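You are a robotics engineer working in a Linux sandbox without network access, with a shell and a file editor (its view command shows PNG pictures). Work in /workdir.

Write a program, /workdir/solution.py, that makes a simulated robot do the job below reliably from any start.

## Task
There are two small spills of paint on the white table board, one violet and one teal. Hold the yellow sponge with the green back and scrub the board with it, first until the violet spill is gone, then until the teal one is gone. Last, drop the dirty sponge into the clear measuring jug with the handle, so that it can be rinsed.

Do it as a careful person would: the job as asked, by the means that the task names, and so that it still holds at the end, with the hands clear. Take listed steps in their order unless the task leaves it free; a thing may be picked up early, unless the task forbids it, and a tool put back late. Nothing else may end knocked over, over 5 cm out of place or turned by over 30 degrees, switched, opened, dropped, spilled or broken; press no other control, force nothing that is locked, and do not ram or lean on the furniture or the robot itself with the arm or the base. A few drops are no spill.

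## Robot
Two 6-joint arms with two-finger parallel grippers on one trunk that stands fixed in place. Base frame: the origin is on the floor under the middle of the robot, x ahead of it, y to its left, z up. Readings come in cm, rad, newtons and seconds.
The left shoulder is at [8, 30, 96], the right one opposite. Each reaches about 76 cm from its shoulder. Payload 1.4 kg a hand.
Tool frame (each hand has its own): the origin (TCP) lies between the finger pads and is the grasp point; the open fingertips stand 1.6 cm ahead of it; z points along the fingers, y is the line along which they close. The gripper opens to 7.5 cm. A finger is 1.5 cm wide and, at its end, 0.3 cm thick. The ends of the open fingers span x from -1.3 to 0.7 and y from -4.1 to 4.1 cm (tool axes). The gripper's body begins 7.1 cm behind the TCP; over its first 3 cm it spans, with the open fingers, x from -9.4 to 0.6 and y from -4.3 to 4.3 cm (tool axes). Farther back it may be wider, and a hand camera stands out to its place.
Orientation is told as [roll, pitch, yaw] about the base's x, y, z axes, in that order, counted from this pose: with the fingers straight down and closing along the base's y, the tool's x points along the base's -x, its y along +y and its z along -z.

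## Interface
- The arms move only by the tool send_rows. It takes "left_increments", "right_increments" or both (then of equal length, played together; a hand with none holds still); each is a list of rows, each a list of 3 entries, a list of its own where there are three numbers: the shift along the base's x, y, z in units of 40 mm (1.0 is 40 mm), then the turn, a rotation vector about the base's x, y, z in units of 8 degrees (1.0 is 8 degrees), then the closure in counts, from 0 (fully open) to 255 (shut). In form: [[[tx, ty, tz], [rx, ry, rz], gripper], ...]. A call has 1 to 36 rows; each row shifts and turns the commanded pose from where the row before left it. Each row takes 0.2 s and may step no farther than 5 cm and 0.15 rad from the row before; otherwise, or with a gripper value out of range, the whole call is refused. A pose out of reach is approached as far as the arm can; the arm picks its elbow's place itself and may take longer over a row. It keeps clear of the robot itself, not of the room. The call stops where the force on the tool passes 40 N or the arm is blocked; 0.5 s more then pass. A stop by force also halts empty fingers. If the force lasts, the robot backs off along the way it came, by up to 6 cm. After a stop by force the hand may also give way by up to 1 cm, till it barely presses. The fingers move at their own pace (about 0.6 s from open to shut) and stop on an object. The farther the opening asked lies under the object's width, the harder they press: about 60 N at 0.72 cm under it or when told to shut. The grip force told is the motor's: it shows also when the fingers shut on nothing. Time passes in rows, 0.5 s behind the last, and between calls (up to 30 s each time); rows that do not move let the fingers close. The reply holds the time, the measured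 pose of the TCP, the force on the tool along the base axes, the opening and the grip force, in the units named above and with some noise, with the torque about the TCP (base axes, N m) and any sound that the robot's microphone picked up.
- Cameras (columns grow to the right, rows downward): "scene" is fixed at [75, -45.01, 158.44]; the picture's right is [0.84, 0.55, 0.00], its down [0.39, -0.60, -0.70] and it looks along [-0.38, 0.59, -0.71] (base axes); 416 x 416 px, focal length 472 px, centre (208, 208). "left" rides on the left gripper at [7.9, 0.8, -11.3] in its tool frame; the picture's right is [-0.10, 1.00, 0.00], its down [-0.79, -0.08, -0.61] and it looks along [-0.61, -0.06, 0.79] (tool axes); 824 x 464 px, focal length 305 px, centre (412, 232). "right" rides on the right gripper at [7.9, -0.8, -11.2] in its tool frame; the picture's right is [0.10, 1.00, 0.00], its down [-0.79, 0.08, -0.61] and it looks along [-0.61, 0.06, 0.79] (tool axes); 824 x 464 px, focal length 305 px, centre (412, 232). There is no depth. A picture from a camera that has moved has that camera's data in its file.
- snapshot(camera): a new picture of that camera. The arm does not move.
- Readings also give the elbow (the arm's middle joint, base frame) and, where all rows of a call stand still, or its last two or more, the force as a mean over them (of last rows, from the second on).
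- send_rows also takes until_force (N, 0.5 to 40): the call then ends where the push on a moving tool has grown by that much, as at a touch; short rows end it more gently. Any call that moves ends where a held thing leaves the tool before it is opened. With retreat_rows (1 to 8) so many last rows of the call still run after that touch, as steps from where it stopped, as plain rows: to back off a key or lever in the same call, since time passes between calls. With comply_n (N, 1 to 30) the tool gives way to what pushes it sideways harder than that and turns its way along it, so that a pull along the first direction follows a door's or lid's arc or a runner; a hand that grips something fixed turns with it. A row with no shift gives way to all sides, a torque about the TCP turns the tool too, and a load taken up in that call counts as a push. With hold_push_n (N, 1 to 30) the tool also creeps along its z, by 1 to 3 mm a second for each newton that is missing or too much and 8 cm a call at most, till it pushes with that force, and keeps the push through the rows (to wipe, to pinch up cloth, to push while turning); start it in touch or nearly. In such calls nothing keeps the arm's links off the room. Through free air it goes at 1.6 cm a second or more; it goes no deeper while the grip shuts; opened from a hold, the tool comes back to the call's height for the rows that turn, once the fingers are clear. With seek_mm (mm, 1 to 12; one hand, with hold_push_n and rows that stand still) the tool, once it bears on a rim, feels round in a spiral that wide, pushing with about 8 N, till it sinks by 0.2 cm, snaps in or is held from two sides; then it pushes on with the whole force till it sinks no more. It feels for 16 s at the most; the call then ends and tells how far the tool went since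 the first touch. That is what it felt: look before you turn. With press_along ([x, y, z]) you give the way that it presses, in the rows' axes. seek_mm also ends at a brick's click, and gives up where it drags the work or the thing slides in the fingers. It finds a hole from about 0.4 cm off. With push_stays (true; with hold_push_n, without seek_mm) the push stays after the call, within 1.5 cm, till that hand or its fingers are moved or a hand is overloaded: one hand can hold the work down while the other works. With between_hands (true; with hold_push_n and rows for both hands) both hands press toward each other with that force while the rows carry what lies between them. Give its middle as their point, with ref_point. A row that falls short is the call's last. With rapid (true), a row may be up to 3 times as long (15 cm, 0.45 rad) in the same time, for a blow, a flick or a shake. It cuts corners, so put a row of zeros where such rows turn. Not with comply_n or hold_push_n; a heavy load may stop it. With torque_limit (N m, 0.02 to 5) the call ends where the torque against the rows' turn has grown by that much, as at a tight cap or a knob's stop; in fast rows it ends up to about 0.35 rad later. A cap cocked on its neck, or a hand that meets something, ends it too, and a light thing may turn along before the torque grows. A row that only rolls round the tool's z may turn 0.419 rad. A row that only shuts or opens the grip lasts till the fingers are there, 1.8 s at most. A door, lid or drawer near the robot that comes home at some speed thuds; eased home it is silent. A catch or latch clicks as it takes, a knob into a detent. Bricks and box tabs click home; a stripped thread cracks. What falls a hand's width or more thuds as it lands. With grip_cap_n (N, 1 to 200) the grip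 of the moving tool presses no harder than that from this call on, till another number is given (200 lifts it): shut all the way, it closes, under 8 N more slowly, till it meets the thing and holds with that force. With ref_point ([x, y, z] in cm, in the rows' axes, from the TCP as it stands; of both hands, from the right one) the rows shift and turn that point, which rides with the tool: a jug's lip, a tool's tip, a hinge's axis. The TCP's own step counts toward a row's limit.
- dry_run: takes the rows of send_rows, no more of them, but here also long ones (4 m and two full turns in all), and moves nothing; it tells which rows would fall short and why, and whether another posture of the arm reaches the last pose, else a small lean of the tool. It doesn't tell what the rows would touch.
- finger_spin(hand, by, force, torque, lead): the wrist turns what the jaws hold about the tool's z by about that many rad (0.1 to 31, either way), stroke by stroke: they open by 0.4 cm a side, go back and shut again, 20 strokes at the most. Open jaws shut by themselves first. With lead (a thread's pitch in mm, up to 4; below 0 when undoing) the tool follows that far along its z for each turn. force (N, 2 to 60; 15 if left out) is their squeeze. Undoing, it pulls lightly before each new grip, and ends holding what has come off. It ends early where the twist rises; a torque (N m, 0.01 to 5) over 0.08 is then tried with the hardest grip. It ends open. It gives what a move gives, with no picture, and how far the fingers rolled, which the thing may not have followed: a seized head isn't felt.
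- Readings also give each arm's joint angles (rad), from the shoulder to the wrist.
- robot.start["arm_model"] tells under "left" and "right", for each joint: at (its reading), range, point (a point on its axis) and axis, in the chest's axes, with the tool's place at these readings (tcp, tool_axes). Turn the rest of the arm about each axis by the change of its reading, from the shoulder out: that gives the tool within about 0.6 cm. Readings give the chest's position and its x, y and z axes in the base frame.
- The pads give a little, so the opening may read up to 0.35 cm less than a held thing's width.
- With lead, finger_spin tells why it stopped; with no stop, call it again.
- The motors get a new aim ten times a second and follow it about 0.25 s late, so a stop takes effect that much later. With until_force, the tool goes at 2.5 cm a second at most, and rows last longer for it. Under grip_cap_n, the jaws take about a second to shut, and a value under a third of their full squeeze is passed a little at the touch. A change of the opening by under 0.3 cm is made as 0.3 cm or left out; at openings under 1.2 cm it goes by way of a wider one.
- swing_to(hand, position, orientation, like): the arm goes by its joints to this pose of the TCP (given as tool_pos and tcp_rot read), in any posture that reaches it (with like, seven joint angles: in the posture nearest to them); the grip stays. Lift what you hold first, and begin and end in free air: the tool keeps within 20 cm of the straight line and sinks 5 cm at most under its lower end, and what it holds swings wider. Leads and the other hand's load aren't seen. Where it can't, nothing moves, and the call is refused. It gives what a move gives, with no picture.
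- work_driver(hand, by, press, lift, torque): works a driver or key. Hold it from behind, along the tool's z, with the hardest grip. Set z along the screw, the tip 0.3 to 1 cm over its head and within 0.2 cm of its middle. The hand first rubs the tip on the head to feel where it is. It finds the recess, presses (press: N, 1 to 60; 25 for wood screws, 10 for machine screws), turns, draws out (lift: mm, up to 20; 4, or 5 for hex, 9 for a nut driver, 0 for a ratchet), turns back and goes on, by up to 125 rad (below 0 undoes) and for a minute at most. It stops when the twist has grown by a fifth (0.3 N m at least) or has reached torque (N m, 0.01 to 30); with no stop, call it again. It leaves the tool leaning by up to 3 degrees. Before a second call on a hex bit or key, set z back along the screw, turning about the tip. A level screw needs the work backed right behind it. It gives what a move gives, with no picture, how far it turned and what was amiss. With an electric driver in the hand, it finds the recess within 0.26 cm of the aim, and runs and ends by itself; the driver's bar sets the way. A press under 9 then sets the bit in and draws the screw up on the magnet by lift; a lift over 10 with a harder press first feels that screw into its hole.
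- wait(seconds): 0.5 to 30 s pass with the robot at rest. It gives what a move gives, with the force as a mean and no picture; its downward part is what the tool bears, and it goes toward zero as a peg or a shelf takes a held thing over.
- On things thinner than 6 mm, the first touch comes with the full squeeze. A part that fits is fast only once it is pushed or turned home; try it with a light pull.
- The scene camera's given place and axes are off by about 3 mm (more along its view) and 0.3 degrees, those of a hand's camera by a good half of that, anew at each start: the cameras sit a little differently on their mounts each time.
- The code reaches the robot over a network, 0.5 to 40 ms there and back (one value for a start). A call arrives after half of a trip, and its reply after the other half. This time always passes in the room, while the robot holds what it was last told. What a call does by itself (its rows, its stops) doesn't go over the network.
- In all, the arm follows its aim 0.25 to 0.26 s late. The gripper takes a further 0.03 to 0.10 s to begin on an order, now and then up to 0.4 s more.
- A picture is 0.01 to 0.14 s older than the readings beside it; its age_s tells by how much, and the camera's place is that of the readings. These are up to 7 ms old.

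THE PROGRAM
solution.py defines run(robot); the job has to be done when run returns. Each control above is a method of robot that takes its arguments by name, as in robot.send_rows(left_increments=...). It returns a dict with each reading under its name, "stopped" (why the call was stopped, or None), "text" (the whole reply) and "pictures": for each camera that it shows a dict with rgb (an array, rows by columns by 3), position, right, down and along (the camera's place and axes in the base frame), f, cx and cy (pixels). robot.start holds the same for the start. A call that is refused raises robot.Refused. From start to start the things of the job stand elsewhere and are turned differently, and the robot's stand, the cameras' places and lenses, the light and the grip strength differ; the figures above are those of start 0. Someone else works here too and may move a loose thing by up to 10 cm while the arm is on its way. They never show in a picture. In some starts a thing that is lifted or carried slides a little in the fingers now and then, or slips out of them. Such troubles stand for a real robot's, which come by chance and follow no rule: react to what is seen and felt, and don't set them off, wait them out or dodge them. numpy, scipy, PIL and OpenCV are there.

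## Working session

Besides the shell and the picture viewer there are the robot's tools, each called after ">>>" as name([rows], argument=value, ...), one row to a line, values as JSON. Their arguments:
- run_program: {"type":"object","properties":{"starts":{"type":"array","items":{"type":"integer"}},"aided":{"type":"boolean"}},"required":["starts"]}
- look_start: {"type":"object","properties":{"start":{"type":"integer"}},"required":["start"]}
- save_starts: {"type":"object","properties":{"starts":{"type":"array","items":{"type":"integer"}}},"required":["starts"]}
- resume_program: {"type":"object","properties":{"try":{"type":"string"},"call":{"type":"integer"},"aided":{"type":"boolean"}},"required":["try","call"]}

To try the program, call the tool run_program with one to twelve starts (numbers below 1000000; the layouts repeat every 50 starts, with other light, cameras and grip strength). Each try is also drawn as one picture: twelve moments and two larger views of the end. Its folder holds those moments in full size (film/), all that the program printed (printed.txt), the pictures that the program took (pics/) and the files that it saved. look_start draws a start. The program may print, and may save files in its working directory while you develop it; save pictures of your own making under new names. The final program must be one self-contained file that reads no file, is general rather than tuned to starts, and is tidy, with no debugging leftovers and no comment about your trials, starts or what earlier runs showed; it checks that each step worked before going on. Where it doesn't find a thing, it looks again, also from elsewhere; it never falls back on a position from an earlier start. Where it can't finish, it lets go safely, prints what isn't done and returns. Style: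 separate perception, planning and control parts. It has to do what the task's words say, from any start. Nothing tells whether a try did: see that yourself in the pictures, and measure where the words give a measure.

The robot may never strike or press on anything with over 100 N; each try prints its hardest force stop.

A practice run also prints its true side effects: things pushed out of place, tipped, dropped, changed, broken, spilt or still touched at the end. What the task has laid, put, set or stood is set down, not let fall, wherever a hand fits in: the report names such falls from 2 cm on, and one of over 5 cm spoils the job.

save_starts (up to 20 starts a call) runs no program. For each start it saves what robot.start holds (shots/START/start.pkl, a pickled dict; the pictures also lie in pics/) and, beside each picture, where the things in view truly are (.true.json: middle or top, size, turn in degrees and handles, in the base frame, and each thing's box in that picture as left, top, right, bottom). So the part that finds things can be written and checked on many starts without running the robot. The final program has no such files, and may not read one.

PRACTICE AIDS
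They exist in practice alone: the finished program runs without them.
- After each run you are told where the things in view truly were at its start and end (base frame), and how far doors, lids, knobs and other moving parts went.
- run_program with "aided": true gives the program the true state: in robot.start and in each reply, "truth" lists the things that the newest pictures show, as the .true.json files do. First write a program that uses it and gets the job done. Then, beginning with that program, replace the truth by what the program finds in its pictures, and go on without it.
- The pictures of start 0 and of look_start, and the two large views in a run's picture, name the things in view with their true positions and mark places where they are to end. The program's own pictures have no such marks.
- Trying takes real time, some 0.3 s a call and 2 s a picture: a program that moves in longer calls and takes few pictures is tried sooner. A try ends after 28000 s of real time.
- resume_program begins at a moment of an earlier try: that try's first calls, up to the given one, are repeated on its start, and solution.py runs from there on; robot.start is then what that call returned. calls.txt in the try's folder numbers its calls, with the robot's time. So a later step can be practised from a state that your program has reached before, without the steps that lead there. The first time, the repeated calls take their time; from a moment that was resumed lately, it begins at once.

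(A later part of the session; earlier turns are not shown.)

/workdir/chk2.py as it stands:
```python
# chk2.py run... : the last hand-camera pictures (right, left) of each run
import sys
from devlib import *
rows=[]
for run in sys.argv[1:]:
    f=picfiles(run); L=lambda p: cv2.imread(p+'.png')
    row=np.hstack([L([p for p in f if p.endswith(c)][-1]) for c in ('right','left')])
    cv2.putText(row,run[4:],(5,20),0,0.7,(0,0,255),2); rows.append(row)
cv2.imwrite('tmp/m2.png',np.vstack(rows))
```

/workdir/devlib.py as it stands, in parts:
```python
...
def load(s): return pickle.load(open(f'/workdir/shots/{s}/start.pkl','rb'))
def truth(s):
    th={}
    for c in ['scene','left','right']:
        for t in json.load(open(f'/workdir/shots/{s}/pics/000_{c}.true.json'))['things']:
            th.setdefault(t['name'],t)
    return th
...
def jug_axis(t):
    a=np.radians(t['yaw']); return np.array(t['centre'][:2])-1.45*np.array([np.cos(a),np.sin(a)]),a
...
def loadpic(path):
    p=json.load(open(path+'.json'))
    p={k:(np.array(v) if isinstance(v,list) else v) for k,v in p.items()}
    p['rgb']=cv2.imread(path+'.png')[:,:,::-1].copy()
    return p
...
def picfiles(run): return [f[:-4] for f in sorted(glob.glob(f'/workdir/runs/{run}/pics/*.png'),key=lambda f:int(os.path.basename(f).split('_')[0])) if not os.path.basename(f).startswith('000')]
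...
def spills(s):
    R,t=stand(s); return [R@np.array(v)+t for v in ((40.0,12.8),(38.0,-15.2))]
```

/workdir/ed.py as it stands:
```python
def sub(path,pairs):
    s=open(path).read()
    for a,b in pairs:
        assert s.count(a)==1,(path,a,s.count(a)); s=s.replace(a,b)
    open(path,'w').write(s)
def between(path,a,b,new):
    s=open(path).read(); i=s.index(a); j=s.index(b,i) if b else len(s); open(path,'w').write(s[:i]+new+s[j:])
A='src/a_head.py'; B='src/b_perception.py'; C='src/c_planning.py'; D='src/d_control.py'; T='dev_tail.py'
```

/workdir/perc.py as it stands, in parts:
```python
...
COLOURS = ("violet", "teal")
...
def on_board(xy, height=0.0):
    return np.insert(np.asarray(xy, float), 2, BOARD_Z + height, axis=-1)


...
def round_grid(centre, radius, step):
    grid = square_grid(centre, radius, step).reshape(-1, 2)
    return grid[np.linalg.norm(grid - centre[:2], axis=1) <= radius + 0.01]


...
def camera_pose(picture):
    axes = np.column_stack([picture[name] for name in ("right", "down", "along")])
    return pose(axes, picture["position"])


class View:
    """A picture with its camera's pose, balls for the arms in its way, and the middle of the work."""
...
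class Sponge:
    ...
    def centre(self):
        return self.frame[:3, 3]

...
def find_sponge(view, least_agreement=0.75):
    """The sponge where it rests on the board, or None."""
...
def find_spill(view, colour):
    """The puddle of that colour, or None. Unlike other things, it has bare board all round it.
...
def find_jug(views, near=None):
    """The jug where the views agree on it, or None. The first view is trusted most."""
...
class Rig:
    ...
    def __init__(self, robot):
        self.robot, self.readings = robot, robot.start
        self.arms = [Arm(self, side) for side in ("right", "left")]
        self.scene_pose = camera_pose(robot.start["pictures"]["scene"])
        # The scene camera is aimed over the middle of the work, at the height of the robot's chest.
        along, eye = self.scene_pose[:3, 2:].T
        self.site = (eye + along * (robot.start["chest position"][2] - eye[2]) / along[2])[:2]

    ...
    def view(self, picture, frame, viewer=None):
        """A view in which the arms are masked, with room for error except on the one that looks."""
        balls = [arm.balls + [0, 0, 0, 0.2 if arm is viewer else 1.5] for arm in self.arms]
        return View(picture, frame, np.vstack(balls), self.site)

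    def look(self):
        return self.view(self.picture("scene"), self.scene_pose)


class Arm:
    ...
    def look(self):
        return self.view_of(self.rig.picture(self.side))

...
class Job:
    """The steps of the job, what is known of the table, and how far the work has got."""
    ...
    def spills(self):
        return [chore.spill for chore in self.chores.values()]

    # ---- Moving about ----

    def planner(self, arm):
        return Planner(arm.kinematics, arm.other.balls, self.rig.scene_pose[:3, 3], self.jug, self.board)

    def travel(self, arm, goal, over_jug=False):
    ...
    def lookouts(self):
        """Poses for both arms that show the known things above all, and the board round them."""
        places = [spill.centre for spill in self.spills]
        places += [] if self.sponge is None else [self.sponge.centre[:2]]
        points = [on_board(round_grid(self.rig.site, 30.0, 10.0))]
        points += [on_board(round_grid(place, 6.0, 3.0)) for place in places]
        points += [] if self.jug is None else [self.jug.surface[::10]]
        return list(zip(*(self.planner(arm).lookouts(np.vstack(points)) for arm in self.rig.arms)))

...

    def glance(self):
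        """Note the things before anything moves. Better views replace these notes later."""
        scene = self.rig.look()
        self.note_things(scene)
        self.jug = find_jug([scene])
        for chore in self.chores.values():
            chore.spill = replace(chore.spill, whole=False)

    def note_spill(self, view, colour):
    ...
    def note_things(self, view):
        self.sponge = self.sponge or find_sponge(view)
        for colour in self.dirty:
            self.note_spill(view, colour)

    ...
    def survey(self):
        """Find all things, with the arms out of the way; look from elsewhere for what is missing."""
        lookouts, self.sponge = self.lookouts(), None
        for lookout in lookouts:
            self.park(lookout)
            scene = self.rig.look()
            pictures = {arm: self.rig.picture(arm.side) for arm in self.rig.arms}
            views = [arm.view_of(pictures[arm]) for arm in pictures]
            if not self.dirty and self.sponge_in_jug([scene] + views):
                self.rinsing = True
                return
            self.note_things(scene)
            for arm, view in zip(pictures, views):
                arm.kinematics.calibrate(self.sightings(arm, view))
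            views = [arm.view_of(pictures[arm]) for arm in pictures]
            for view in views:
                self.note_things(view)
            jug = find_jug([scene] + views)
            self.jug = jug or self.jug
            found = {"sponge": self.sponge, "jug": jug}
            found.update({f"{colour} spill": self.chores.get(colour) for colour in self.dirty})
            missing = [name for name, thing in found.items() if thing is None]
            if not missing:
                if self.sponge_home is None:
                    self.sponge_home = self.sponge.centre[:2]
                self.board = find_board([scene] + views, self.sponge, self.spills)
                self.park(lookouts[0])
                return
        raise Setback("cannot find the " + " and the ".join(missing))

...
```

```bash
cd /workdir && cat > t_site.py <<'E'
import glob,json,numpy as np,os
from devlib import *
rows={}
for d in glob.glob('runs/*_start*')+glob.glob('shots/*'):
    s=int(d.split('start')[1].split('_')[0]) if 'runs' in d else int(d.split('/')[1])
    f=d+'/pics/000_scene.json'
    if not os.path.exists(f): continue
    p=json.load(open(f)); eye=np.array(p['position']); al=np.array(p['along'])
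    site=(eye+al*(96-eye[2])/al[2])[:2]; b=(eye+al*(76-eye[2])/al[2])[:2]
    sp=None
    if os.path.exists(f'shots/{s%50}'):
        try: sp=spills(s%50); th=truth(s%50)
        except Exception as e: pass
    rows[s]=(s%50,eye.round(0),p['f'],site.round(1),b.round(0),None if sp is None else [np.round(x) for x in sp], None if sp is None else round(max(np.abs(x-site).max() for x in sp),1))
for s in sorted(rows,key=lambda s:(s%50,s)): print(s,*rows[s])
E
python3 t_site.py | cut -c1-150
```

```text
0 0 [ 75. -45. 158.] 472.5 [41.5  6.1] [31. 22.] [array([40.,  9.]), array([ 59., -12.])] 18.3
100 0 [ 60. -43. 165.] 488.9 [40.2  6.8] [35. 21.] [array([40.,  9.]), array([ 59., -12.])] 19.0
200 0 [ 88. -15. 168.] 508.0 [41.2  8. ] [28. 14.] [array([40.,  9.]), array([ 59., -12.])] 20.1
250 0 [113.  20. 145.] 539.1 [45.1  3.4] [17. -3.] [array([40.,  9.]), array([ 59., -12.])] 15.5
300 0 [ 61. -45. 165.] 490.7 [40.3  6.7] [34. 22.] [array([40.,  9.]), array([ 59., -12.])] 18.9
600 0 [ 80. -35. 164.] 478.8 [41.8  6.8] [30. 19.] [array([40.,  9.]), array([ 59., -12.])] 18.9
1 1 [ 98.  78. 164.] 571.5 [46.7  1.8] [ 32. -21.] [array([40., -5.]), array([ 59., -26.])] 28.1
51 1 [ 13.  59. 192.] 571.5 [41.3  0.2] [ 47. -12.] [array([40., -5.]), array([ 59., -26.])] 26.5
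101 1 [ 61. -50. 162.] 436.0 [43.7 -3.1] [39. 11.] [array([40., -5.]), array([ 59., -26.])] 23.2
201 1 [104.  69. 169.] 571.5 [47.3 -0.9] [ 32. -20.] [array([40., -5.]), array([ 59., -26.])] 25.4
251 1 [ 84.  49. 148.] 547.4 [46.2 -0. ] [ 32. -19.] [array([40., -5.]), array([ 59., -26.])] 26.2
401 1 [ 90.  10. 165.] 498.3 [48.5 -4.5] [37. -9.] [array([40., -5.]), array([ 59., -26.])] 21.7
51001 1 [131.  47. 159.] 571.5 [43.6 -1.3] [ 16. -17.] [array([40., -5.]), array([ 59., -26.])] 24.9
2 2 [ 85. -35. 155.] 477.6 [40.3  3.6] [25. 17.] [array([37.,  6.]), array([ 55., -16.])] 19.3
52 2 [123.  56. 161.] 571.5 [41.4 -0.6] [ 16. -18.] [array([37.,  6.]), array([ 55., -16.])] 15.1
102 2 [107.  50. 181.] 571.5 [44.   1.9] [29. -9.] [array([37.,  6.]), array([ 55., -16.])] 17.5
152 2 [ 92. -12. 160.] 526.1 [37.5  3.5] [21.  8.] [array([37.,  6.]), array([ 55., -16.])] 19.2
202 2 [ 55. -50. 159.] 491.4 [37.8  3.5] [32. 20.] [array([37.,  6.]), array([ 55., -16.])] 19.1
252 2 [118.  65. 159.] 571.5 [41.3 -0.3] [ 17. -21.] [array([37.,  6.]), array([ 55., -16.])] 15.4
302 2 [ 86. -14. 165.] 518.1 [37.9  3.7] [24.  9.] [array([37.,  6.]), array([ 55., -16.])] 19.4
502 2 [112.  28. 187.] 571.5 [43.3 -0. ] [28. -6.] [array([37.,  6.]), array([ 55., -16.])] 15.6
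3 3 [ 99.   1. 156.] 537.4 [34.6  5.5] [13.  7.] [array([37.,  6.]), array([ 55., -16.])] 21.2
53 3 [ 88.  55. 141.] 512.1 [41.   7.4] [ 20. -14.] [array([37.,  6.]), array([ 55., -16.])] 23.1
203 3 [ 73. -40. 160.] 443.5 [37.5  4.9] [26. 19.] [array([37.,  6.]), array([ 55., -16.])] 20.6
253 3 [ 98.   5. 158.] 534.7 [35.8  4.7] [16.  5.] [array([37.,  6.]), array([ 55., -16.])] 20.3
303 3 [ 96.   7. 159.] 525.6 [36.7  4.3] [18.  3.] [array([37.,  6.]), array([ 55., -16.])] 20.0
503 3 [102.  34. 142.] 525.7 [41.2  3.5] [ 15. -10.] [array([37.,  6.]), array([ 55., -16.])] 19.2
62303 3 [120.  53. 170.] 571.5 [41.7  4.9] [21. -8.] [array([37.,  6.]), array([ 55., -16.])] 20.5
4 4 [ 72.  36. 162.] 468.8 [41.8  3.4] [33. -7.] [array([37., -2.]), array([ 55., -23.])] 26.1
104 4 [ 97. -33. 145.] 457.7 [39.7 -0.4] [16. 13.] [array([37., -2.]), array([ 55., -23.])] 22.4
154 4 [ 89. -36. 151.] 439.2 [39.5 -0.3] [21. 12.] [array([37., -2.]), array([ 55., -23.])] 22.4
204 4 [102.  17. 148.] 528.2 [39.3 -4.6] [ 16. -13.] [array([37., -2.]), array([ 55., -23.])] 18.2
254 4 [100.  12. 151.] 536.0 [38.6 -5. ] [ 16. -11.] [array([37., -2.]), array([ 55., -23.])] 17.8
404 4 [ 84. -48. 147.] 434.8 [43.1  0.4] [27. 20.] [array([37., -2.]), array([ 55., -23.])] 23.1
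604 4 [ 75.  42. 157.] 477.2 [41.8  3.7] [31. -9.] [array([37., -2.]), array([ 55., -23.])] 26.5
804 4 [ 81.  36. 157.] 475.7 [42.4  1.9] [30. -9.] [array([37., -2.]), array([ 55., -23.])] 24.6
904 4 [ 91.   4. 161.] 529.7 [37.8 -4.5] [22. -7.] [array([37., -2.]), array([ 55., -23.])] 18.3
237304 4 [ 87. -29. 157.] 440.6 [38.2  0.1] [22. 10.] [array([37., -2.]), array([ 55., -23.])] 22.9
5 5 [118.  49. 174.] 571.5 [44.6  1.2] [ 26. -11.] [array([40.,  2.]), array([ 59., -19.])] 20.4
55 5 [ 89.  21. 164.] 508.5 [44.6  0.5] [32. -5.] [array([40.,  2.]), array([ 59., -19.])] 19.8
105 5 [ 88. -20. 163.] 449.8 [40.2  3.9] [26. 11.] [array([40.,  2.]), array([ 59., -19.])] 23.1
205 5 [114.   5. 138.] 548.7 [39.6 -2.5] [ 4. -6.] [array([40.,  2.]), array([ 59., -19.])] 19.2
255 5 [ 83.  36. 162.] 482.4 [46.   4.7] [35. -5.] [array([40.,  2.]), array([ 59., -19.])] 24.0
305 5 [106.  -4. 150.] 514.8 [38.6  0.7] [14.  3.] [array([40.,  2.]), array([ 59., -19.])] 20.2
73405 5 [112.  -4. 141.] 524.2 [39.4 -1.7] [ 7. -1.] [array([40.,  2.]), array([ 59., -19.])] 19.4
6 6 [ 28.  47. 161.] 465.9 [37.8  4.2] [41. -9.] [array([37., -2.]), array([ 55., -23.])] 27.0
106 6 [107.   0. 147.] 538.0 [39.5 -4.9] [13. -7.] [array([37., -2.]), array([ 55., -23.])] 17.9
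206 6 [ 91.  49. 140.] 552.8 [43.8  1. ] [ 23. -20.] [array([37., -2.]), array([ 55., -23.])] 23.8
256 6 [ 61.  51. 157.] 571.5 [40.3  4.2] [ 33. -11.] [array([37., -2.]), array([ 55., -23.])] 27.0
306 6 [ 87.  28. 160.] 515.8 [46.5  0.8] [34. -8.] [array([37., -2.]), array([ 55., -23.])] 23.5
506 6 [ 89. -31. 156.] 456.6 [41.1  1.1] [25. 12.] [array([37., -2.]), array([ 55., -23.])] 23.8
606 6 [ 81. -36. 159.] 442.8 [41.7  0.9] [29. 13.] [array([37., -2.]), array([ 55., -23.])] 23.6
7 7 [ 99.  25. 155.] 519.2 [49.3  0.7] [32. -8.] [array([44.,  6.]), array([ 62., -16.])] 16.3
107 7 [ 86.  48. 151.] 553.3 [49.   4.8] [ 36. -11.] [array([44.,  6.]), array([ 62., -16.])] 20.5
207 7 [110.  19. 144.] 528.1 [46.9 -1.6] [ 21. -10.] [array([44.,  6.]), array([ 62., -16.])] 15.4
257 7 [110.  10. 147.] 527.2 [45.6 -2.1] [20. -7.] [array([44.,  6.]), array([ 62., -16.])] 16.8
407 7 [ 90.  48. 148.] 555.7 [48.9  3.9] [ 33. -13.] [array([44.,  6.]), array([ 62., -16.])] 19.6
8 8 [ 92.  18. 162.] 489.3 [49.5 -2.1] [36. -8.] [array([44., -2.]), array([ 62., -23.])] 20.6
58 8 [ 83.  44. 153.] 501.1 [47.2  0.7] [ 35. -15.] [array([44., -2.]), array([ 62., -23.])] 23.4
208 8 [ 76.  58. 142.] 549.5 [44.1 -1.8] [ 30. -28.] [array([44., -2.]), array([ 62., -23.])] 21.0
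258 8 [113.  63. 166.] 571.5 [46.6  0.4] [ 28. -17.] [array([44., -2.]), array([ 62., -23.])] 23.2
308 8 [ 81.  32. 163.] 482.2 [47.4 -0.4] [ 37. -10.] [array([44., -2.]), array([ 62., -23.])] 22.3
84508 8 [ 26.  44. 163.] 464.8 [42.6  3.3] [47. -9.] [array([44., -2.]), array([ 62., -23.])] 26.0
9 9 [ 29. -45. 163.] 376.4 [49.4  1.8] [56. 16.] [array([48.,  2.]), array([ 66., -19.])] 21.0
59 9 [ 21.  49. 161.] 421.1 [47.8  5.7] [56. -8.] [array([48.,  2.]), array([ 66., -19.])] 24.9
159 9 [ 91.  58. 144.] 523.4 [53.3  8.5] [ 38. -12.] [array([48.,  2.]), array([ 66., -19.])] 27.6
209 9 [ 59. -49. 163.] 440.3 [48.5  2. ] [45. 17.] [array([48.,  2.]), array([ 66., -19.])] 21.2
259 9 [107.  44. 140.] 560.8 [59.6  3.1] [ 38. -15.] [array([48.,  2.]), array([ 66., -19.])] 22.2
309 9 [ 25. -44. 162.] 376.2 [50.5  2.3] [58. 16.] [array([48.,  2.]), array([ 66., -19.])] 21.5
509 9 [ 82. -54. 149.] 432.8 [52.5 -0.2] [41. 20.] [array([48.,  2.]), array([ 66., -19.])] 19.0
609 9 [ 27.  66. 195.] 571.5 [49.1  5.6] [54. -7.] [array([48.,  2.]), array([ 66., -19.])] 24.8
809 9 [ 27.  50. 162.] 419.8 [48.3  6.8] [55. -6.] [array([48.,  2.]), array([ 66., -19.])] 26.0
909 9 [ 44. -44. 167.] 483.0 [47.6  7. ] [49. 21.] [array([48.,  2.]), array([ 66., -19.])] 26.1
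248409 9 [108.  44. 140.] 476.8 [56.4  7.4] [33. -9.] [array([48.,  2.]), array([ 66., -19.])] 26.6
10 10 [106.  16. 157.] 512.9 [48.1  4.3] [29.  0.] [array([40.,  9.]), array([ 59., -12.])] 16.4
60 10 [ 91.  58. 147.] 571.5 [49.  10.3] [33. -9.] [array([40.,  9.]), array([ 59., -12.])] 22.4
110 10 [116.   9. 144.] 549.3 [44.5  4.7] [14.  3.] [array([40.,  9.]), array([ 59., -12.])] 16.8
210 10 [ 96.  25. 164.] 505.0 [50.1  5.7] [37.  0.] [array([40.,  9.]), array([ 59., -12.])] 17.8
260 10 [105.  23. 156.] 509.5 [49.7  4.5] [31. -1.] [array([40.,  9.]), array([ 59., -12.])] 16.7
410 10 [ 61. -51. 160.] 479.1 [41.1  7.7] [35. 26.] [array([40.,  9.]), array([ 59., -12.])] 19.8
95610 10 [ 97.  -4. 165.] 553.1 [42.2  8. ] [26. 11.] [array([40.,  9.]), array([ 59., -12.])] 20.1
11 11 [116.  65. 165.] 571.5 [49.2  2.5] [ 30. -16.] [array([48.,  2.]), array([ 66., -19.])] 21.7
61 11 [ 73.  48. 157.] 491.5 [48.7  5.1] [41. -9.] [array([48.,  2.]), array([ 66., -19.])] 24.2
211 11 [109.  71. 165.] 571.5 [49.9  2.9] [ 33. -17.] [array([48.,  2.]), array([ 66., -19.])] 22.0
261 11 [ 73. -54. 151.] 436.1 [45.9 -0.4] [36. 19.] [array([48.,  2.]), array([ 66., -19.])] 20.0
411 11 [ 92.  35. 156.] 473.9 [51.7  2.4] [38. -9.] [array([48.,  2.]), array([ 66., -19.])] 21.6
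106711 11 [ 77.  35. 165.] 469.0 [49.6  3.4] [42. -6.] [array([48.,  2.]), array([ 66., -19.])] 22.5
12 12 [ 89.  58. 143.] 559.4 [46.1  9.5] [ 28. -11.] [array([40.,  9.]), array([ 59., -12.])] 21.7
62 12 [ 96.  27. 159.] 522.6 [46.3  5. ] [30. -2.] [array([40.,  9.]), array([ 59., -12.])] 17.2
212 12 [102.   3. 158.] 555.8 [38.7  7.6] [18.  9.] [array([40.,  9.]), array([ 59., -12.])] 20.1
262 12 [ 94.  82. 172.] 571.5 [45.3  9.6] [33. -9.] [array([40.,  9.]), array([ 59., -12.])] 21.7
312 12 [ 90. -34. 157.] 480.2 [42.3  7.2] [27. 21.] [array([40.,  9.]), array([ 59., -12.])] 19.3
512 12 [ 73.  45. 165.] 503.6 [44.6  9.1] [36. -1.] [array([40.,  9.]), array([ 59., -12.])] 21.3
117812 12 [ 73. -39. 164.] 477.4 [39.7  5.8] [30. 19.] [array([40.,  9.]), array([ 59., -12.])] 19.1
13 13 [ 79. -41. 158.] 464.9 [40.   5.2] [27. 20.] [array([37.,  6.]), array([ 55., -16.])] 20.9
63 13 [ 90. -28. 159.] 477.9 [39.4  5.9] [23. 17.] [array([37.,  6.]), array([ 55., -16.])] 21.6
113 13 [ 99.  13. 158.] 569.4 [39.1  2.7] [20. -1.] [array([37.,  6.]), array([ 55., -16.])] 18.3
163 13 [ 90.  48. 150.] 545.7 [43.9  7. ] [27. -8.] [array([37.,  6.]), array([ 55., -16.])] 22.7
213 13 [ 48. -43. 167.] 474.8 [36.2  6.7] [33. 21.] [array([37.,  6.]), array([ 55., -16.])] 22.4
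263 13 [ 96.  27. 158.] 556.0 [43.1  3.5] [26. -4.] [array([37.,  6.]), array([ 55., -16.])] 19.1
313 13 [ 90.  38. 157.] 538.2 [44.5  6.3] [30. -4.] [array([37.,  6.]), array([ 55., -16.])] 21.9
613 13 [ 87. -37. 155.] 471.7 [40.3  5.5] [24. 20.] [array([37.,  6.]), array([ 55., -16.])] 21.1
713 13 [ 93.  19. 162.] 563.4 [42.1  2.6] [27. -2.] [array([37.,  6.]), array([ 55., -16.])] 18.2
913 13 [ 12. -33. 166.] 498.9 [46.8 12.3] [57. 25.] [array([37.,  6.]), array([ 55., -16.])] 28.0
14 14 [ 89.  19. 168.] 492.3 [50.7  1.3] [40. -3.] [array([37.,  6.]), array([ 55., -16.])] 17.0
114 14 [ 77.  60. 152.] 571.5 [45.8  8.5] [ 35. -10.] [array([37.,  6.]), array([ 55., -16.])] 24.2
164 14 [109.  21. 149.] 521.7 [51.2  1.2] [29. -6.] [array([37.,  6.]), array([ 55., -16.])] 16.8
214 14 [106.  33. 147.] 538.8 [51.6  3. ] [30. -9.] [array([37.,  6.]), array([ 55., -16.])] 18.7
264 14 [ 64. -52. 156.] 480.5 [44.4  4.6] [38. 23.] [array([37.,  6.]), array([ 55., -16.])] 20.2
314 14 [106.  59. 185.] 571.5 [49.1  6.8] [36. -5.] [array([37.,  6.]), array([ 55., -16.])] 22.4
514 14 [103.  28. 153.] 532.0 [52.1  2.9] [34. -6.] [array([37.,  6.]), array([ 55., -16.])] 18.6
128914 14 [ 86. -33. 160.] 505.6 [44.9  5.2] [32. 17.] [array([37.,  6.]), array([ 55., -16.])] 20.8
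15 15 [121.  25. 186.] 571.5 [46.7  2.7] [30. -2.] [array([37.,  6.]), array([ 55., -16.])] 18.4
65 15 [ 77. -41. 160.] 484.1 [42.6  5.7] [32. 20.] [array([37.,  6.]), array([ 55., -16.])] 21.4
215 15 [ 93.  20. 164.] 543.0 [47.4  3.5] [34. -1.] [array([37.,  6.]), array([ 55., -16.])] 19.2
265 15 [ 54. -47. 163.] 483.8 [39.6  6.2] [35. 22.] [array([37.,  6.]), array([ 55., -16.])] 21.9
415 15 [114.  10. 194.] 571.5 [44.   2.5] [30.  1.] [array([37.,  6.]), array([ 55., -16.])] 18.2
140015 15 [104.  13. 155.] 544.1 [44.4  2.8] [24. -1.] [array([37.,  6.]), array([ 55., -16.])] 18.4
16 16 [ 87.   4. 165.] 531.3 [36.4  2.5] [22.  2.] [array([37.,  6.]), array([ 55., -16.])] 19.0
116 16 [ 80. -33. 159.] 455.2 [38.1  3.9] [25. 16.] [array([37.,  6.]), array([ 55., -16.])] 19.6
216 16 [ 81. -25. 164.] 462.4 [37.4  4.5] [25. 13.] [array([37.,  6.]), array([ 55., -16.])] 20.1
266 16 [ 47. -48. 162.] 473.0 [35.3  6.1] [32. 22.] [array([37.,  6.]), array([ 55., -16.])] 21.8
416 16 [ 74.  39. 162.] 517.3 [41.9  5.9] [32. -4.] [array([37.,  6.]), array([ 55., -16.])] 21.5
816 16 [ 94.  46. 139.] 550.6 [39.   0.9] [ 13. -20.] [array([37.,  6.]), array([ 55., -16.])] 16.6
916 16 [ 79. -47. 150.] 464.1 [39.6  3.4] [25. 22.] [array([37.,  6.]), array([ 55., -16.])] 19.0
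17 17 [ 93.  41. 149.] 464.1 [50.9  4.1] [ 35. -10.] [array([44., -2.]), array([ 62., -23.])] 26.8
67 17 [ 89.  18. 164.] 452.1 [49.5  0.2] [38. -5.] [array([44., -2.]), array([ 62., -23.])] 23.0
217 17 [ 87. -38. 157.] 421.8 [46.8  0.1] [33. 13.] [array([44., -2.]), array([ 62., -23.])] 22.9
267 17 [103.  39. 139.] 447.5 [49.6  2.7] [ 25. -14.] [array([44., -2.]), array([ 62., -23.])] 25.4
417 17 [ 94.  22. 159.] 454.4 [50.5  0.6] [37. -6.] [array([44., -2.]), array([ 62., -23.])] 23.4
151117 17 [108. -14. 148.] 495.1 [45.4  1.9] [21.  8.] [array([44., -2.]), array([ 62., -23.])] 24.6
18 18 [ 29. -46. 163.] 383.0 [44.6  2.9] [49. 18.] [array([44.,  6.]), array([ 62., -16.])] 18.6
168 18 [115.  19. 144.] 541.4 [47.4  3.1] [19. -4.] [array([44.,  6.]), array([ 62., -16.])] 18.8
218 18 [ 91.  83. 174.] 571.5 [49.8  9.1] [ 39. -10.] [array([44.,  6.]), array([ 62., -16.])] 24.8
268 18 [102. -10. 160.] 523.4 [44.5  5.6] [26. 11.] [array([44.,  6.]), array([ 62., -16.])] 21.3
318 18 [ 85.  55. 152.] 571.5 [51.1  8.7] [39. -8.] [array([44.,  6.]), array([ 62., -16.])] 24.3
518 18 [ 26. -44. 164.] 383.5 [45.2  3.1] [51. 17.] [array([44.,  6.]), array([ 62., -16.])] 18.7
618 18 [ 71. -37. 168.] 483.0 [48.1  5.6] [42. 17.] [array([44.,  6.]), array([ 62., -16.])] 21.3
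19 19 [ 87. -43. 154.] 470.5 [47.2  3. ] [33. 19.] [array([40.,  2.]), array([ 59., -19.])] 22.2
119 19 [102. -31. 148.] 498.0 [46.5  3.9] [25. 17.] [array([40.,  2.]), array([ 59., -19.])] 23.1
219 19 [ 92.  54. 143.] 563.4 [48.8  6.8] [ 31. -13.] [array([40.,  2.]), array([ 59., -19.])] 26.0
269 19 [100.  40. 148.] 556.4 [52.4  4.7] [34. -9.] [array([40.,  2.]), array([ 59., -19.])] 24.0
319 19 [115.   1. 144.] 529.0 [47.3  0.8] [19.  1.] [array([40.,  2.]), array([ 59., -19.])] 20.1
519 19 [ 86.  56. 146.] 571.5 [48.8  7.2] [ 34. -13.] [array([40.,  2.]), array([ 59., -19.])] 26.4
162219 19 [ 96.   5. 164.] 510.0 [50.3  0.8] [37. -0.] [array([40.,  2.]), array([ 59., -19.])] 20.0
20 20 [109.  40. 182.] 571.5 [37.7  4.5] [21. -4.] [array([40., 13.]), array([ 38., -15.])] 19.7
620 20 [ 96.  -2. 156.] 533.5 [40.7  6.2] [22.  9.] [array([40., 13.]), array([ 38., -15.])] 21.4
720 20 [ 80.  28. 164.] 505.9 [38.   4.1] [26. -3.] [array([40., 13.]), array([ 38., -15.])] 19.3
920 20 [ 85.  48. 144.] 571.5 [40.3  5.3] [ 22. -12.] [array([40., 13.]), array([ 38., -15.])] 20.5
204020 20 [ 99. -31. 142.] 463.8 [33.9  7.1] [ 6. 24.] [array([40., 13.]), array([ 38., -15.])] 22.3
21 21 [ 22.  51. 160.] 459.0 [42.6  5.7] [49. -8.] [array([40.,  2.]), array([ 59., -19.])] 24.9
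721 21 [ 68.  43. 167.] 571.5 [45.4  4.7] [39. -6.] [array([40.,  2.]), array([ 59., -19.])] 24.0
292821 21 [ 84. -30. 164.] 482.1 [46.3  3.7] [35. 14.] [array([40.,  2.]), array([ 59., -19.])] 23.0
22 22 [ 90.  -9. 167.] 508.6 [38.3 -1.3] [24.  1.] [array([40., -5.]), array([ 59., -26.])] 25.0
622 22 [ 85.  41. 154.] 496.5 [42.8 -3.3] [ 28. -18.] [array([40., -5.]), array([ 59., -26.])] 23.0
722 22 [ 87. -39. 159.] 435.9 [42.5 -2.8] [28.  9.] [array([40., -5.]), array([ 59., -26.])] 23.4
922 22 [ 51.  43. 166.] 571.5 [38.6 -4.3] [ 35. -18.] [array([40., -5.]), array([ 59., -26.])] 21.9
281722 22 [ 79. -59. 149.] 440.9 [43.3 -5.5] [30. 15.] [array([40., -5.]), array([ 59., -26.])] 20.7
23 23 [104.   0. 155.] 560.0 [40.7  4.3] [19.  6.] [array([37.,  6.]), array([ 55., -16.])] 20.0
723 23 [ 88.  47. 153.] 570.4 [47.3  7.4] [33. -7.] [array([37.,  6.]), array([ 55., -16.])] 23.1
173323 23 [ 76.  39. 166.] 520.4 [45.4  6.1] [37. -3.] [array([37.,  6.]), array([ 55., -16.])] 21.8
24 24 [106. -19. 154.] 476.0 [49.1  4.3] [30. 12.] [array([48.,  2.]), array([ 66., -19.])] 23.5
624 24 [131.  64. 156.] 571.5 [51.7  4.6] [ 25. -15.] [array([48.,  2.]), array([ 66., -19.])] 23.8
25 25 [106.  24. 195.] 571.5 [42.9 -0.3] [30. -5.] [array([40., 13.]), array([ 38., -15.])] 14.9
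75 25 [ 82.  31. 165.] 481.5 [41.4  5. ] [30. -2.] [array([40., 13.]), array([ 38., -15.])] 20.2
125 25 [ 70. -43. 165.] 402.3 [38.1  7. ] [29. 21.] [array([40., 13.]), array([ 38., -15.])] 22.2
625 25 [ 97. -31. 152.] 437.6 [41.7  5.7] [22. 19.] [array([40., 13.]), array([ 38., -15.])] 20.9
725 25 [112.   2. 141.] 530.2 [46.   6.6] [16.  9.] [array([40., 13.]), array([ 38., -15.])] 21.8
925 25 [ 82.  43. 158.] 544.7 [42.7  4.4] [30. -8.] [array([40., 13.]), array([ 38., -15.])] 19.6
215125 25 [101.  26. 150.] 509.9 [45.5  7.4] [25.  1.] [array([40., 13.]), array([ 38., -15.])] 22.6
26 26 [ 95.  44. 142.] 571.5 [46.9  0.3] [ 26. -19.] [array([40.,  2.]), array([ 59., -19.])] 19.5
726 26 [ 26.  42. 165.] 496.5 [43.6 -4.1] [ 49. -17.] [array([40.,  2.]), array([ 59., -19.])] 15.2
303926 26 [ 95.  -4. 160.] 524.2 [42.5 -0.9] [26.  0.] [array([40.,  2.]), array([ 59., -19.])] 18.4
27 27 [ 56.  47. 165.] 571.5 [ 31.1 -21.7] [ 24. -42.] [array([ 30., -22.]), array([ 28., -50.])] 28.5
77 27 [ 64.  62. 197.] 571.5 [ 31.1 -22.4] [ 24. -39.] [array([ 30., -22.]), array([ 28., -50.])] 27.8
127 27 [ 75.  48. 202.] 571.5 [ 29.  -23.7] [ 20. -37.] [array([ 30., -22.]), array([ 28., -50.])] 26.5
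177 27 [ 73.  46. 157.] 571.5 [ 31.2 -20.9] [ 18. -43.] [array([ 30., -22.]), array([ 28., -50.])] 29.3
227 27 [ 56.  37. 172.] 571.5 [ 30.6 -22.2] [ 24. -38.] [array([ 30., -22.]), array([ 28., -50.])] 28.0
277 27 [ 64.  38. 169.] 571.5 [ 30.5 -21.8] [ 21. -38.] [array([ 30., -22.]), array([ 28., -50.])] 28.4
627 27 [-10. -74. 147.] 443.3 [ 30.3 -19. ] [46.  2.] [array([ 30., -22.]), array([ 28., -50.])] 31.2
727 27 [ -1. -78. 148.] 429.5 [ 29.2 -20.7] [41.  2.] [array([ 30., -22.]), array([ 28., -50.])] 29.5
827 27 [ 96. -29. 160.] 528.1 [ 33.9 -24.3] [ 14. -23.] [array([ 30., -22.]), array([ 28., -50.])] 25.9
927 27 [  0. -76. 152.] 431.8 [ 29.3 -20.6] [40. -1.] [array([ 30., -22.]), array([ 28., -50.])] 29.6
226227 27 [ 68.  50. 156.] 571.5 [ 31.3 -21.1] [ 19. -45.] [array([ 30., -22.]), array([ 28., -50.])] 29.1
326177 27 [ 31.  57. 160.] 423.1 [30.6 -0.5] [ 30. -18.] [array([ 30., -22.]), array([ 28., -50.])] 49.7
28 28 [106.  44. 143.] 503.6 [50.1  7.3] [26. -9.] [array([44.,  6.]), array([ 62., -16.])] 22.9
728 28 [113.  21. 148.] 530.9 [47.8  3.8] [23. -3.] [array([44.,  6.]), array([ 62., -16.])] 19.5
29 29 [ 88.  36. 152.] 478.5 [40.9 -0.8] [ 24. -14.] [array([40.,  2.]), array([ 59., -19.])] 18.4
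729 29 [ 66. -45. 160.] 431.9 [39.8  1.1] [32. 15.] [array([40.,  2.]), array([ 59., -19.])] 20.4
315029 29 [ 94. -29. 152.] 441.7 [40.1  0.5] [21. 11.] [array([40.,  2.]), array([ 59., -19.])] 19.8
30 30 [ 89. -11. 162.] 459.7 [38.5  3.2] [23.  7.] [array([40.,  2.]), array([ 59., -19.])] 22.5
730 30 [ 97. -35. 144.] 445.2 [42.4  1.2] [20. 16.] [array([40.,  2.]), array([ 59., -19.])] 20.4
31 31 [110.  -0. 154.] 536.9 [47.9  3.5] [27.  5.] [array([44.,  6.]), array([ 62., -16.])] 19.2
631 31 [118.   6. 143.] 525.6 [48.8  1.2] [19. -1.] [array([44.,  6.]), array([ 62., -16.])] 16.9
32 32 [ 89. -24. 165.] 427.5 [46.9  3.6] [35. 12.] None None
33 33 [  8. -32. 164.] 508.3 [46.5 10.5] [58. 23.] None None
34 34 [134.  48. 155.] 571.5 [41.8  1.4] [ 11. -14.] None None
35 35 [ 90. -13. 162.] 484.9 [40.2  4.8] [25. 10.] None None
259535 35 [ 90. -25. 157.] 444.1 [38.7  4.9] [22. 15.] None None
36 36 [ 80.  49. 154.] 567.4 [49.1  5.5] [ 38. -10.] None None
37 37 [108.  30. 142.] 450.1 [49.  1.] [ 24. -12.] None None
137 37 [ 90. -44. 150.] 436.0 [49.4 -0.4] [34. 16.] None None
38 38 [ 94.  22. 164.] 518.8 [44.9  4. ] [30. -1.] None None
39 39 [101.  29. 149.] 485.6 [48.4 -1.9] [ 29. -14.] None None
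40 40 [ 79.  64. 145.] 571.5 [51.   7.4] [ 39. -16.] None None
90 40 [104.  35. 151.] 520.1 [56.9  3.6] [40. -8.] None None
140 40 [ 99.  38. 155.] 519.1 [57.1  5.1] [43. -6.] None None
270640 40 [ 74. -49. 158.] 453.9 [51.9  2.7] [45. 19.] None None
41 41 [ 74. -46. 158.] 455.0 [46.2  2.8] [37. 19.] None None
42 42 [105.  41. 142.] 555.0 [45.8  3.6] [ 20. -13.] None None
43 43 [ 71. -41. 164.] 438.8 [42.8  3.4] [34. 17.] None None
44 44 [ 30. -45. 164.] 373.8 [44.7  3.5] [49. 18.] None None
45 45 [ 69. -36. 164.] 434.3 [37.6  2.1] [28. 13.] None None
46 46 [110.  34. 143.] 519.3 [49.8  4.8] [24. -8.] None None
47 47 [ 80.  38. 165.] 528.9 [50.   4.4] [41. -5.] None None
48 48 [ 96.  28. 161.] 515.3 [48.8  4.3] [34. -3.] None None
49 49 [110.  36. 193.] 571.5 [45.8  4.2] [33. -2.] None None
```

```bash
cd /workdir && cp -r src tmp/src_037 && python3 - <<'E'
from ed import *
sub(D,[
('''        # The scene camera is aimed over the middle of the work, at the height of the robot's chest.
''','''        # The search begins where the scene camera is aimed, at the height of the robot's chest.
'''),
('''    def glance(self):
        """Note the things before anything moves. Better views replace these notes later."""
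        scene = self.rig.look()
        self.note_things(scene)
        self.jug = find_jug([scene])
        for chore in self.chores.values():
            chore.spill = replace(chore.spill, whole=False)
''','''    def centre_search(self):
        """Make the middle of the known things the middle of the search: the others lie near them."""
        places = self.low_places + ([] if self.jug is None else [self.jug.axis])
        if places:
            self.rig.site = (np.min(places, axis=0) + np.max(places, axis=0)) / 2

    def glance(self):
        """Note the things before anything moves. Better views replace these notes later."""
        picture = self.rig.picture("scene")
        for _ in range(2):
            scene = self.rig.view(picture, self.rig.scene_pose)
            self.note_things(scene)
            self.jug = find_jug([scene])
            self.centre_search()
            for chore in self.chores.values():
                chore.spill = replace(chore.spill, whole=False)
'''),
('''        return [chore.spill for chore in self.chores.values()]
''','''        return [chore.spill for chore in self.chores.values()]

    @property
    def low_places(self):
        """Where the spills and the sponge are, as far as they are known."""
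        return [thing.centre[:2] for thing in self.spills + [self.sponge] if thing is not None]
'''),
('''        places = [spill.centre for spill in self.spills]
        places += [] if self.sponge is None else [self.sponge.centre[:2]]
        points = [on_board(round_grid(self.rig.site, 30.0, 10.0))]
        points += [on_board(round_grid(place, 6.0, 3.0)) for place in places]
''','''        points = [on_board(round_grid(self.rig.site, 30.0, 10.0))]
        points += [on_board(round_grid(place, 6.0, 3.0)) for place in self.low_places]
'''),
('''            self.jug = jug or self.jug
            found =''','''            self.jug = jug or self.jug
            self.centre_search()
            found ='''),
])
E
./build.sh final; awk 'length>106' src/*.py; cat build.sh; cat t_perc.py
```

```text
1657 solution.py
#!/bin/sh
cd /workdir; cat src/*.py > perc.py
if [ "$1" = final ]; then cp perc.py solution.py; else cat perc.py dev_tail.py > solution.py; fi
python3 -c "import solution"; wc -l solution.py
# perception on saved starts (scene view) and on the first survey of runs; prints only what is odd
import sys,perc as P
from devlib import *
from multiprocessing import Pool
def one(s):
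    d=load(s); th=truth(s); p=d['pictures']['scene']
    class R: start=d
    rig=P.Rig(R); v=P.View(p,P.camera_pose(p),rig.balls()); v0=P.View(p,P.camera_pose(p),np.zeros((0,4)))
    sp=P.find_sponge(v,0); o=[]
    ag=max(q.agreement(sp) for q in P.sponge_patches(v)) if sp else 0
    e=np.linalg.norm(sp.centre-th['sponge']['centre']) if sp else 99
    if e>1.1 or ag<.88: o.append('sponge e%.1f ag%.2f'%(e,ag))
    off=np.array(th['paper towel']['centre'][:2])-[68.8,41.1] if 'paper towel' in th else None
    for col,ref in zip(P.COLOURS,([36.8,5.8],[55.1,-15.3])):
        q=P.find_spill(v0,col)
        if q is None: o.append(col+' none')
        elif off is not None and (np.linalg.norm(q.centre-ref-off)>1.2 or not 2.7<q.radius<4): o.append('%s %s r%.1f'%(col,(q.centre-ref-off).round(1),q.radius))
    j,a=jug_axis(th['measuring jug']); J=P.find_jug([v])
    if J is None: o.append('jug none')
    elif np.linalg.norm(J.axis-j)>1.1: o.append('jug e%.1f'%np.linalg.norm(J.axis-j))
    w=np.nanmedian(v.sample(p['rgb'].astype(np.float32),P.on_board(P.square_grid(th['sponge']['centre'],9,1))).reshape(-1,3),0)
    return s,w.round().astype(int).tolist(),o
if __name__=='__main__':
    S=sorted(int(os.path.basename(x)) for x in glob.glob('shots/*'))
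    R=Pool(4).map(one,S)
    for r in R:
        if r[2]: print(*r)
    W=np.array([r[1] for r in R]); print(len(R),'white range',W.min(0),W.max(0),'saturated',[r[0] for r in R if max(r[1])>=250])
```

>>> save_starts(starts=[400027,400077,400127,400177,400227,400277,400327,400377,400427,400477,400527,400577,400627,400677,400727,400777,400827,400877,400927,326177])

```text
shots/400027: start.pkl, pics/000_scene.true.json, pics/000_right.true.json, pics/000_left.true.json
shots/400077: start.pkl, pics/000_scene.true.json, pics/000_right.true.json, pics/000_left.true.json
shots/400127: start.pkl, pics/000_scene.true.json, pics/000_right.true.json, pics/000_left.true.json
shots/400177: start.pkl, pics/000_scene.true.json, pics/000_right.true.json, pics/000_left.true.json
shots/400227: start.pkl, pics/000_scene.true.json, pics/000_right.true.json, pics/000_left.true.json
shots/400277: start.pkl, pics/000_scene.true.json, pics/000_right.true.json, pics/000_left.true.json
shots/400327: start.pkl, pics/000_scene.true.json, pics/000_right.true.json, pics/000_left.true.json
shots/400377: start.pkl, pics/000_scene.true.json, pics/000_right.true.json, pics/000_left.true.json
shots/400427: start.pkl, pics/000_scene.true.json, pics/000_right.true.json, pics/000_left.true.json
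shots/400477: start.pkl, pics/000_scene.true.json, pics/000_right.true.json, pics/000_left.true.json
shots/400527: start.pkl, pics/000_scene.true.json, pics/000_right.true.json, pics/000_left.true.json
shots/400577: start.pkl, pics/000_scene.true.json, pics/000_right.true.json, pics/000_left.true.json
shots/400627: start.pkl, pics/000_scene.true.json, pics/000_right.true.json, pics/000_left.true.json
shots/400677: start.pkl, pics/000_scene.true.json, pics/000_right.true.json, pics/000_left.true.json
shots/400727: start.pkl, pics/000_scene.true.json, pics/000_right.true.json, pics/000_left.true.json
shots/400777: start.pkl, pics/000_scene.true.json, pics/000_right.true.json, pics/000_left.true.json
shots/400827: start.pkl, pics/000_scene.true.json, pics/000_right.true.json, pics/000_left.true.json
shots/400877: start.pkl, pics/000_scene.true.json, pics/000_right.true.json, pics/000_left.true.json
shots/400927: start.pkl, pics/000_scene.true.json, pics/000_right.true.json, pics/000_left.true.json
shots/326177: start.pkl, pics/000_scene.true.json, pics/000_right.true.json, pics/000_left.true.json
```

```bash
cd /workdir && cat > t_glance.py <<'E'
# Job.glance on all saved starts; prints what is missing or wrong
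import sys,perc as P
from devlib import *
from multiprocessing import Pool
def one(s):
    d=load(s); th=truth(s)
    class R:
        start=d
        def snapshot(camera): return d
    job=P.Job(R); aim=job.rig.site.copy(); job.glance(); o=[]
    if job.sponge is None: o.append('sponge none')
    elif np.linalg.norm(job.sponge.centre-th['sponge']['centre'])>1.3: o.append('SPONGE WRONG')
    try: refs=spills(s)
    except Exception: refs=None
    for k,col in enumerate(P.COLOURS):
        c=job.chores.get(col)
        if c is None: o.append(col+' none')
        elif refs is not None and np.linalg.norm(c.spill.centre-refs[k])>2.5: o.append('%s WRONG %s'%(col.upper(),(c.spill.centre-refs[k]).round(1)))
    j,a=jug_axis(th['measuring jug'])
    if job.jug is None: o.append('jug none')
    elif np.linalg.norm(job.jug.axis-j)>1.3: o.append('JUG e%.1f'%np.linalg.norm(job.jug.axis-j))
    far=max(np.abs(x-job.rig.site).max() for x in list(refs or [])+[j,np.array(th['sponge']['centre'][:2])])
    return s,aim.round(),job.rig.site.round(),round(far),o
if __name__=='__main__':
    S=sorted(int(os.path.basename(x)) for x in glob.glob('shots/*'))
    R=Pool(4).map(one,S)
    for r in R:
        if r[4] or r[0]>1000: print(*r)
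    print(len(R),'farthest thing from the new middle',max(r[3] for r in R),'middles',np.min([r[2] for r in R],0),np.max([r[2] for r in R],0))
E
time python3 t_glance.py
```

```text
1 [47.  2.] [51. -7.] 19 ['SPONGE WRONG']
6 [38.  4.] [ 46. -12.] 24 ['jug none']
9 [49.  2.] [59.  8.] 27 ['sponge none', 'teal none']
18 [45.  3.] [51. 10.] 26 ['teal none']
21 [43.  6.] [ 54. -15.] 31 ['violet none', 'jug none']
77 [ 31. -22.] [ 35. -32.] 19 ['TEAL WRONG [0.3 2.6]']
127 [ 29. -24.] [ 36. -28.] 22 ['teal none']
177 [ 31. -21.] [ 35. -28.] 22 ['teal none']
256 [40.  4.] [46. -4.] 19 ['SPONGE WRONG']
326177 [31. -1.] [ 35. -33.] 18 []
400027 [ 31. -22.] [ 35. -32.] 19 ['TEAL WRONG [0.2 2.6]']
400077 [ 30. -25.] [ 35. -32.] 18 []
400127 [ 31. -21.] [ 35. -33.] 18 []
400177 [ 31. -22.] [ 35. -32.] 18 []
400227 [ 30. -20.] [ 28. -36.] 20 ['jug none']
400277 [ 31. -25.] [ 34. -34.] 18 ['SPONGE WRONG']
400327 [ 29. -20.] [ 27. -36.] 21 ['jug none']
400377 [ 29. -23.] [ 27. -36.] 21 ['jug none']
400427 [ 31. -22.] [ 35. -33.] 17 []
400477 [ 31. -22.] [ 36. -32.] 18 []
400527 [ 29. -25.] [ 36. -26.] 24 ['SPONGE WRONG', 'teal none']
400577 [ 29. -21.] [ 27. -36.] 20 ['jug none']
400627 [ 39. -15.] [ 35. -32.] 18 []
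400677 [ 30. -21.] [ 35. -33.] 17 []
400727 [ 35. -23.] [ 37. -33.] 17 ['sponge none']
400777 [ 30. -20.] [ 27. -36.] 21 ['jug none']
400827 [ 30. -19.] [ 27. -36.] 20 ['jug none']
400877 [ 31. -21.] [ 35. -33.] 17 []
400927 [ 31. -23.] [ 35. -32.] 18 []
97 farthest thing from the new middle 31 middles [ 27. -36.] [60. 10.]
real	1m10.815s
user	2m4.895s
sys	0m6.301s
```

```bash
cd /workdir && cat > t_decoy.py <<'E'
# false spills / sponges / jugs in the survey pictures of earlier runs, with the search centred on the things
import sys,glob,os
from perc import *
from devlib import loadpic,picfiles
from multiprocessing import Pool
NO=np.array([[0,0,-500,1.]])
def one(run):
    fs=picfiles(run); sc=[k for k,p in enumerate(fs) if p.endswith('scene')]
    if len(sc)<3: return run,None
    p=loadpic(fs[sc[1]]); fr=camera_pose(p); al,eye=fr[:3,2:].T
    aim=(eye+al*(96-eye[2])/al[2])[:2]
    v=View(p,fr,NO,aim); old=[find_sponge(v)]+[find_spill(v,c) for c in COLOURS]; j=find_jug([v])
    pl=[t.centre[:2] for t in old if t]+([j.axis] if j else [])
    site=(np.min(pl,0)+np.max(pl,0))/2; out=[]
    if len(pl)<4: out.append(('old misses',[t is None for t in old+[j]]))
    for f in [fs[sc[0]]]+fs[sc[1]:sc[1]+3]:
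        p=loadpic(f); w=View(p,camera_pose(p),NO,site); tol=3.5 if f.endswith('scene') else 13
        for c,ref in zip(COLOURS,old[1:]):
            s=find_spill(w,c)
            if s and ref and np.linalg.norm(s.centre-ref.centre)>tol: out.append((os.path.basename(f),c,s.centre.round(),ref.centre.round()))
            if f==fs[sc[1]] and ref and not s: out.append(('lost',c))
        if f.endswith('scene'):
            s=find_sponge(w); k=find_jug([w])
            if s and old[0] and np.linalg.norm(s.centre-old[0].centre)>3: out.append((os.path.basename(f),'sponge',s.centre.round()))
            if k and j and np.linalg.norm(k.axis-j.axis)>2: out.append((os.path.basename(f),'jug',k.axis.round(),j.axis.round()))
    return run,out
if __name__=='__main__':
    runs=[r[5:] for r in sorted(glob.glob('runs/*_start*')) if int(r[5:8])>=int(sys.argv[1])]
    R=Pool(4).map(one,runs,1)
    for r in R:
        if r[1]: print(*r)
    print(len(R))
E
time python3 t_decoy.py 15; python3 - <<'E'
import perc as P
from devlib import *
for s in (1,256,400277,400527):
    d=load(s)
    class R:
        start=d
        def snapshot(camera): return d
    j=P.Job(R); j.glance(); print(s,(j.sponge.centre-truth(s)['sponge']['centre']).round(1))
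E
```

```text
015_start417 [('009_left', 'teal', array([ 72., -35.]), array([ 62., -22.]))]
016_start417 [('009_left', 'teal', array([ 72., -35.]), array([ 62., -22.]))]
019_start308 [('010_left', 'teal', array([ 75., -39.]), array([ 62., -22.]))]
019_start502 [('009_left', 'teal', array([46., -5.]), array([ 56., -15.]))]
028_start627 [('old misses', [False, False, False, True])]
029_start727 [('old misses', [False, False, False, True])]
030_start727 [('old misses', [False, False, False, True])]
031_start927 [('old misses', [False, False, False, True])]
038_start151117 [('010_left', 'teal', array([ 72., -33.]), array([ 63., -22.]))]
038_start84508 [('010_left', 'teal', array([ 75., -38.]), array([ 62., -23.]))]
039_start326177 [('old misses', [False, False, True, False])]
152
1 [ 1.3  0.8 -0. ]
256 [-0.6  1.2  0. ]
400277 [-1.2 -1.2  0. ]
400527 [ 1.  1. -0.]
real	3m9.098s
user	5m53.051s
sys	0m15.737s
```

```bash
cd /workdir && ls runs | grep ^039; python3 chk.py $(ls runs | grep ^039 | grep -v 326177 | head -6) && cp tmp/m.png tmp/m_a.png; python3 chk.py $(ls runs | grep ^039 | grep -v 326177 | tail -5) && cp tmp/m.png tmp/m_b.png; python3 chk2.py 038_start151117; cat chk.py
```

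```text
039_start204020
039_start215125
039_start226227
039_start237304
039_start248409
039_start259535
039_start270640
039_start281722
039_start292821
039_start303926
039_start315029
039_start326177
# chk.py run... : first and last scene picture, and amplified darkening in the scene, right and left pictures
import sys
from devlib import *
rows=[]
for run in sys.argv[1:]:
    f=picfiles(run); L=lambda p: cv2.imread(p+'.png')
    sc=[p for p in f if p.endswith('scene')]; a,b=L(sc[1]),L(sc[-1]); 
    fa,fb=[np.log(cv2.GaussianBlur(x.astype(np.float32)+4,(0,0),0.8)) for x in(a,b)]
    d=fb-fa; d-=np.median(d.reshape(-1,3),0)
    row=np.hstack([a,b,np.clip(170+d*600,0,255).astype(np.uint8)]); cv2.putText(row,run[4:],(5,20),0,0.7,(0,0,255),2); rows.append(row)
if len(rows)%2: rows.append(rows[0]*0)
im=np.vstack([np.hstack(rows[i:i+2]) for i in range(0,len(rows),2)])
cv2.imwrite('tmp/m.png',cv2.resize(im,None,fx=.75,fy=.75,interpolation=cv2.INTER_AREA))
```

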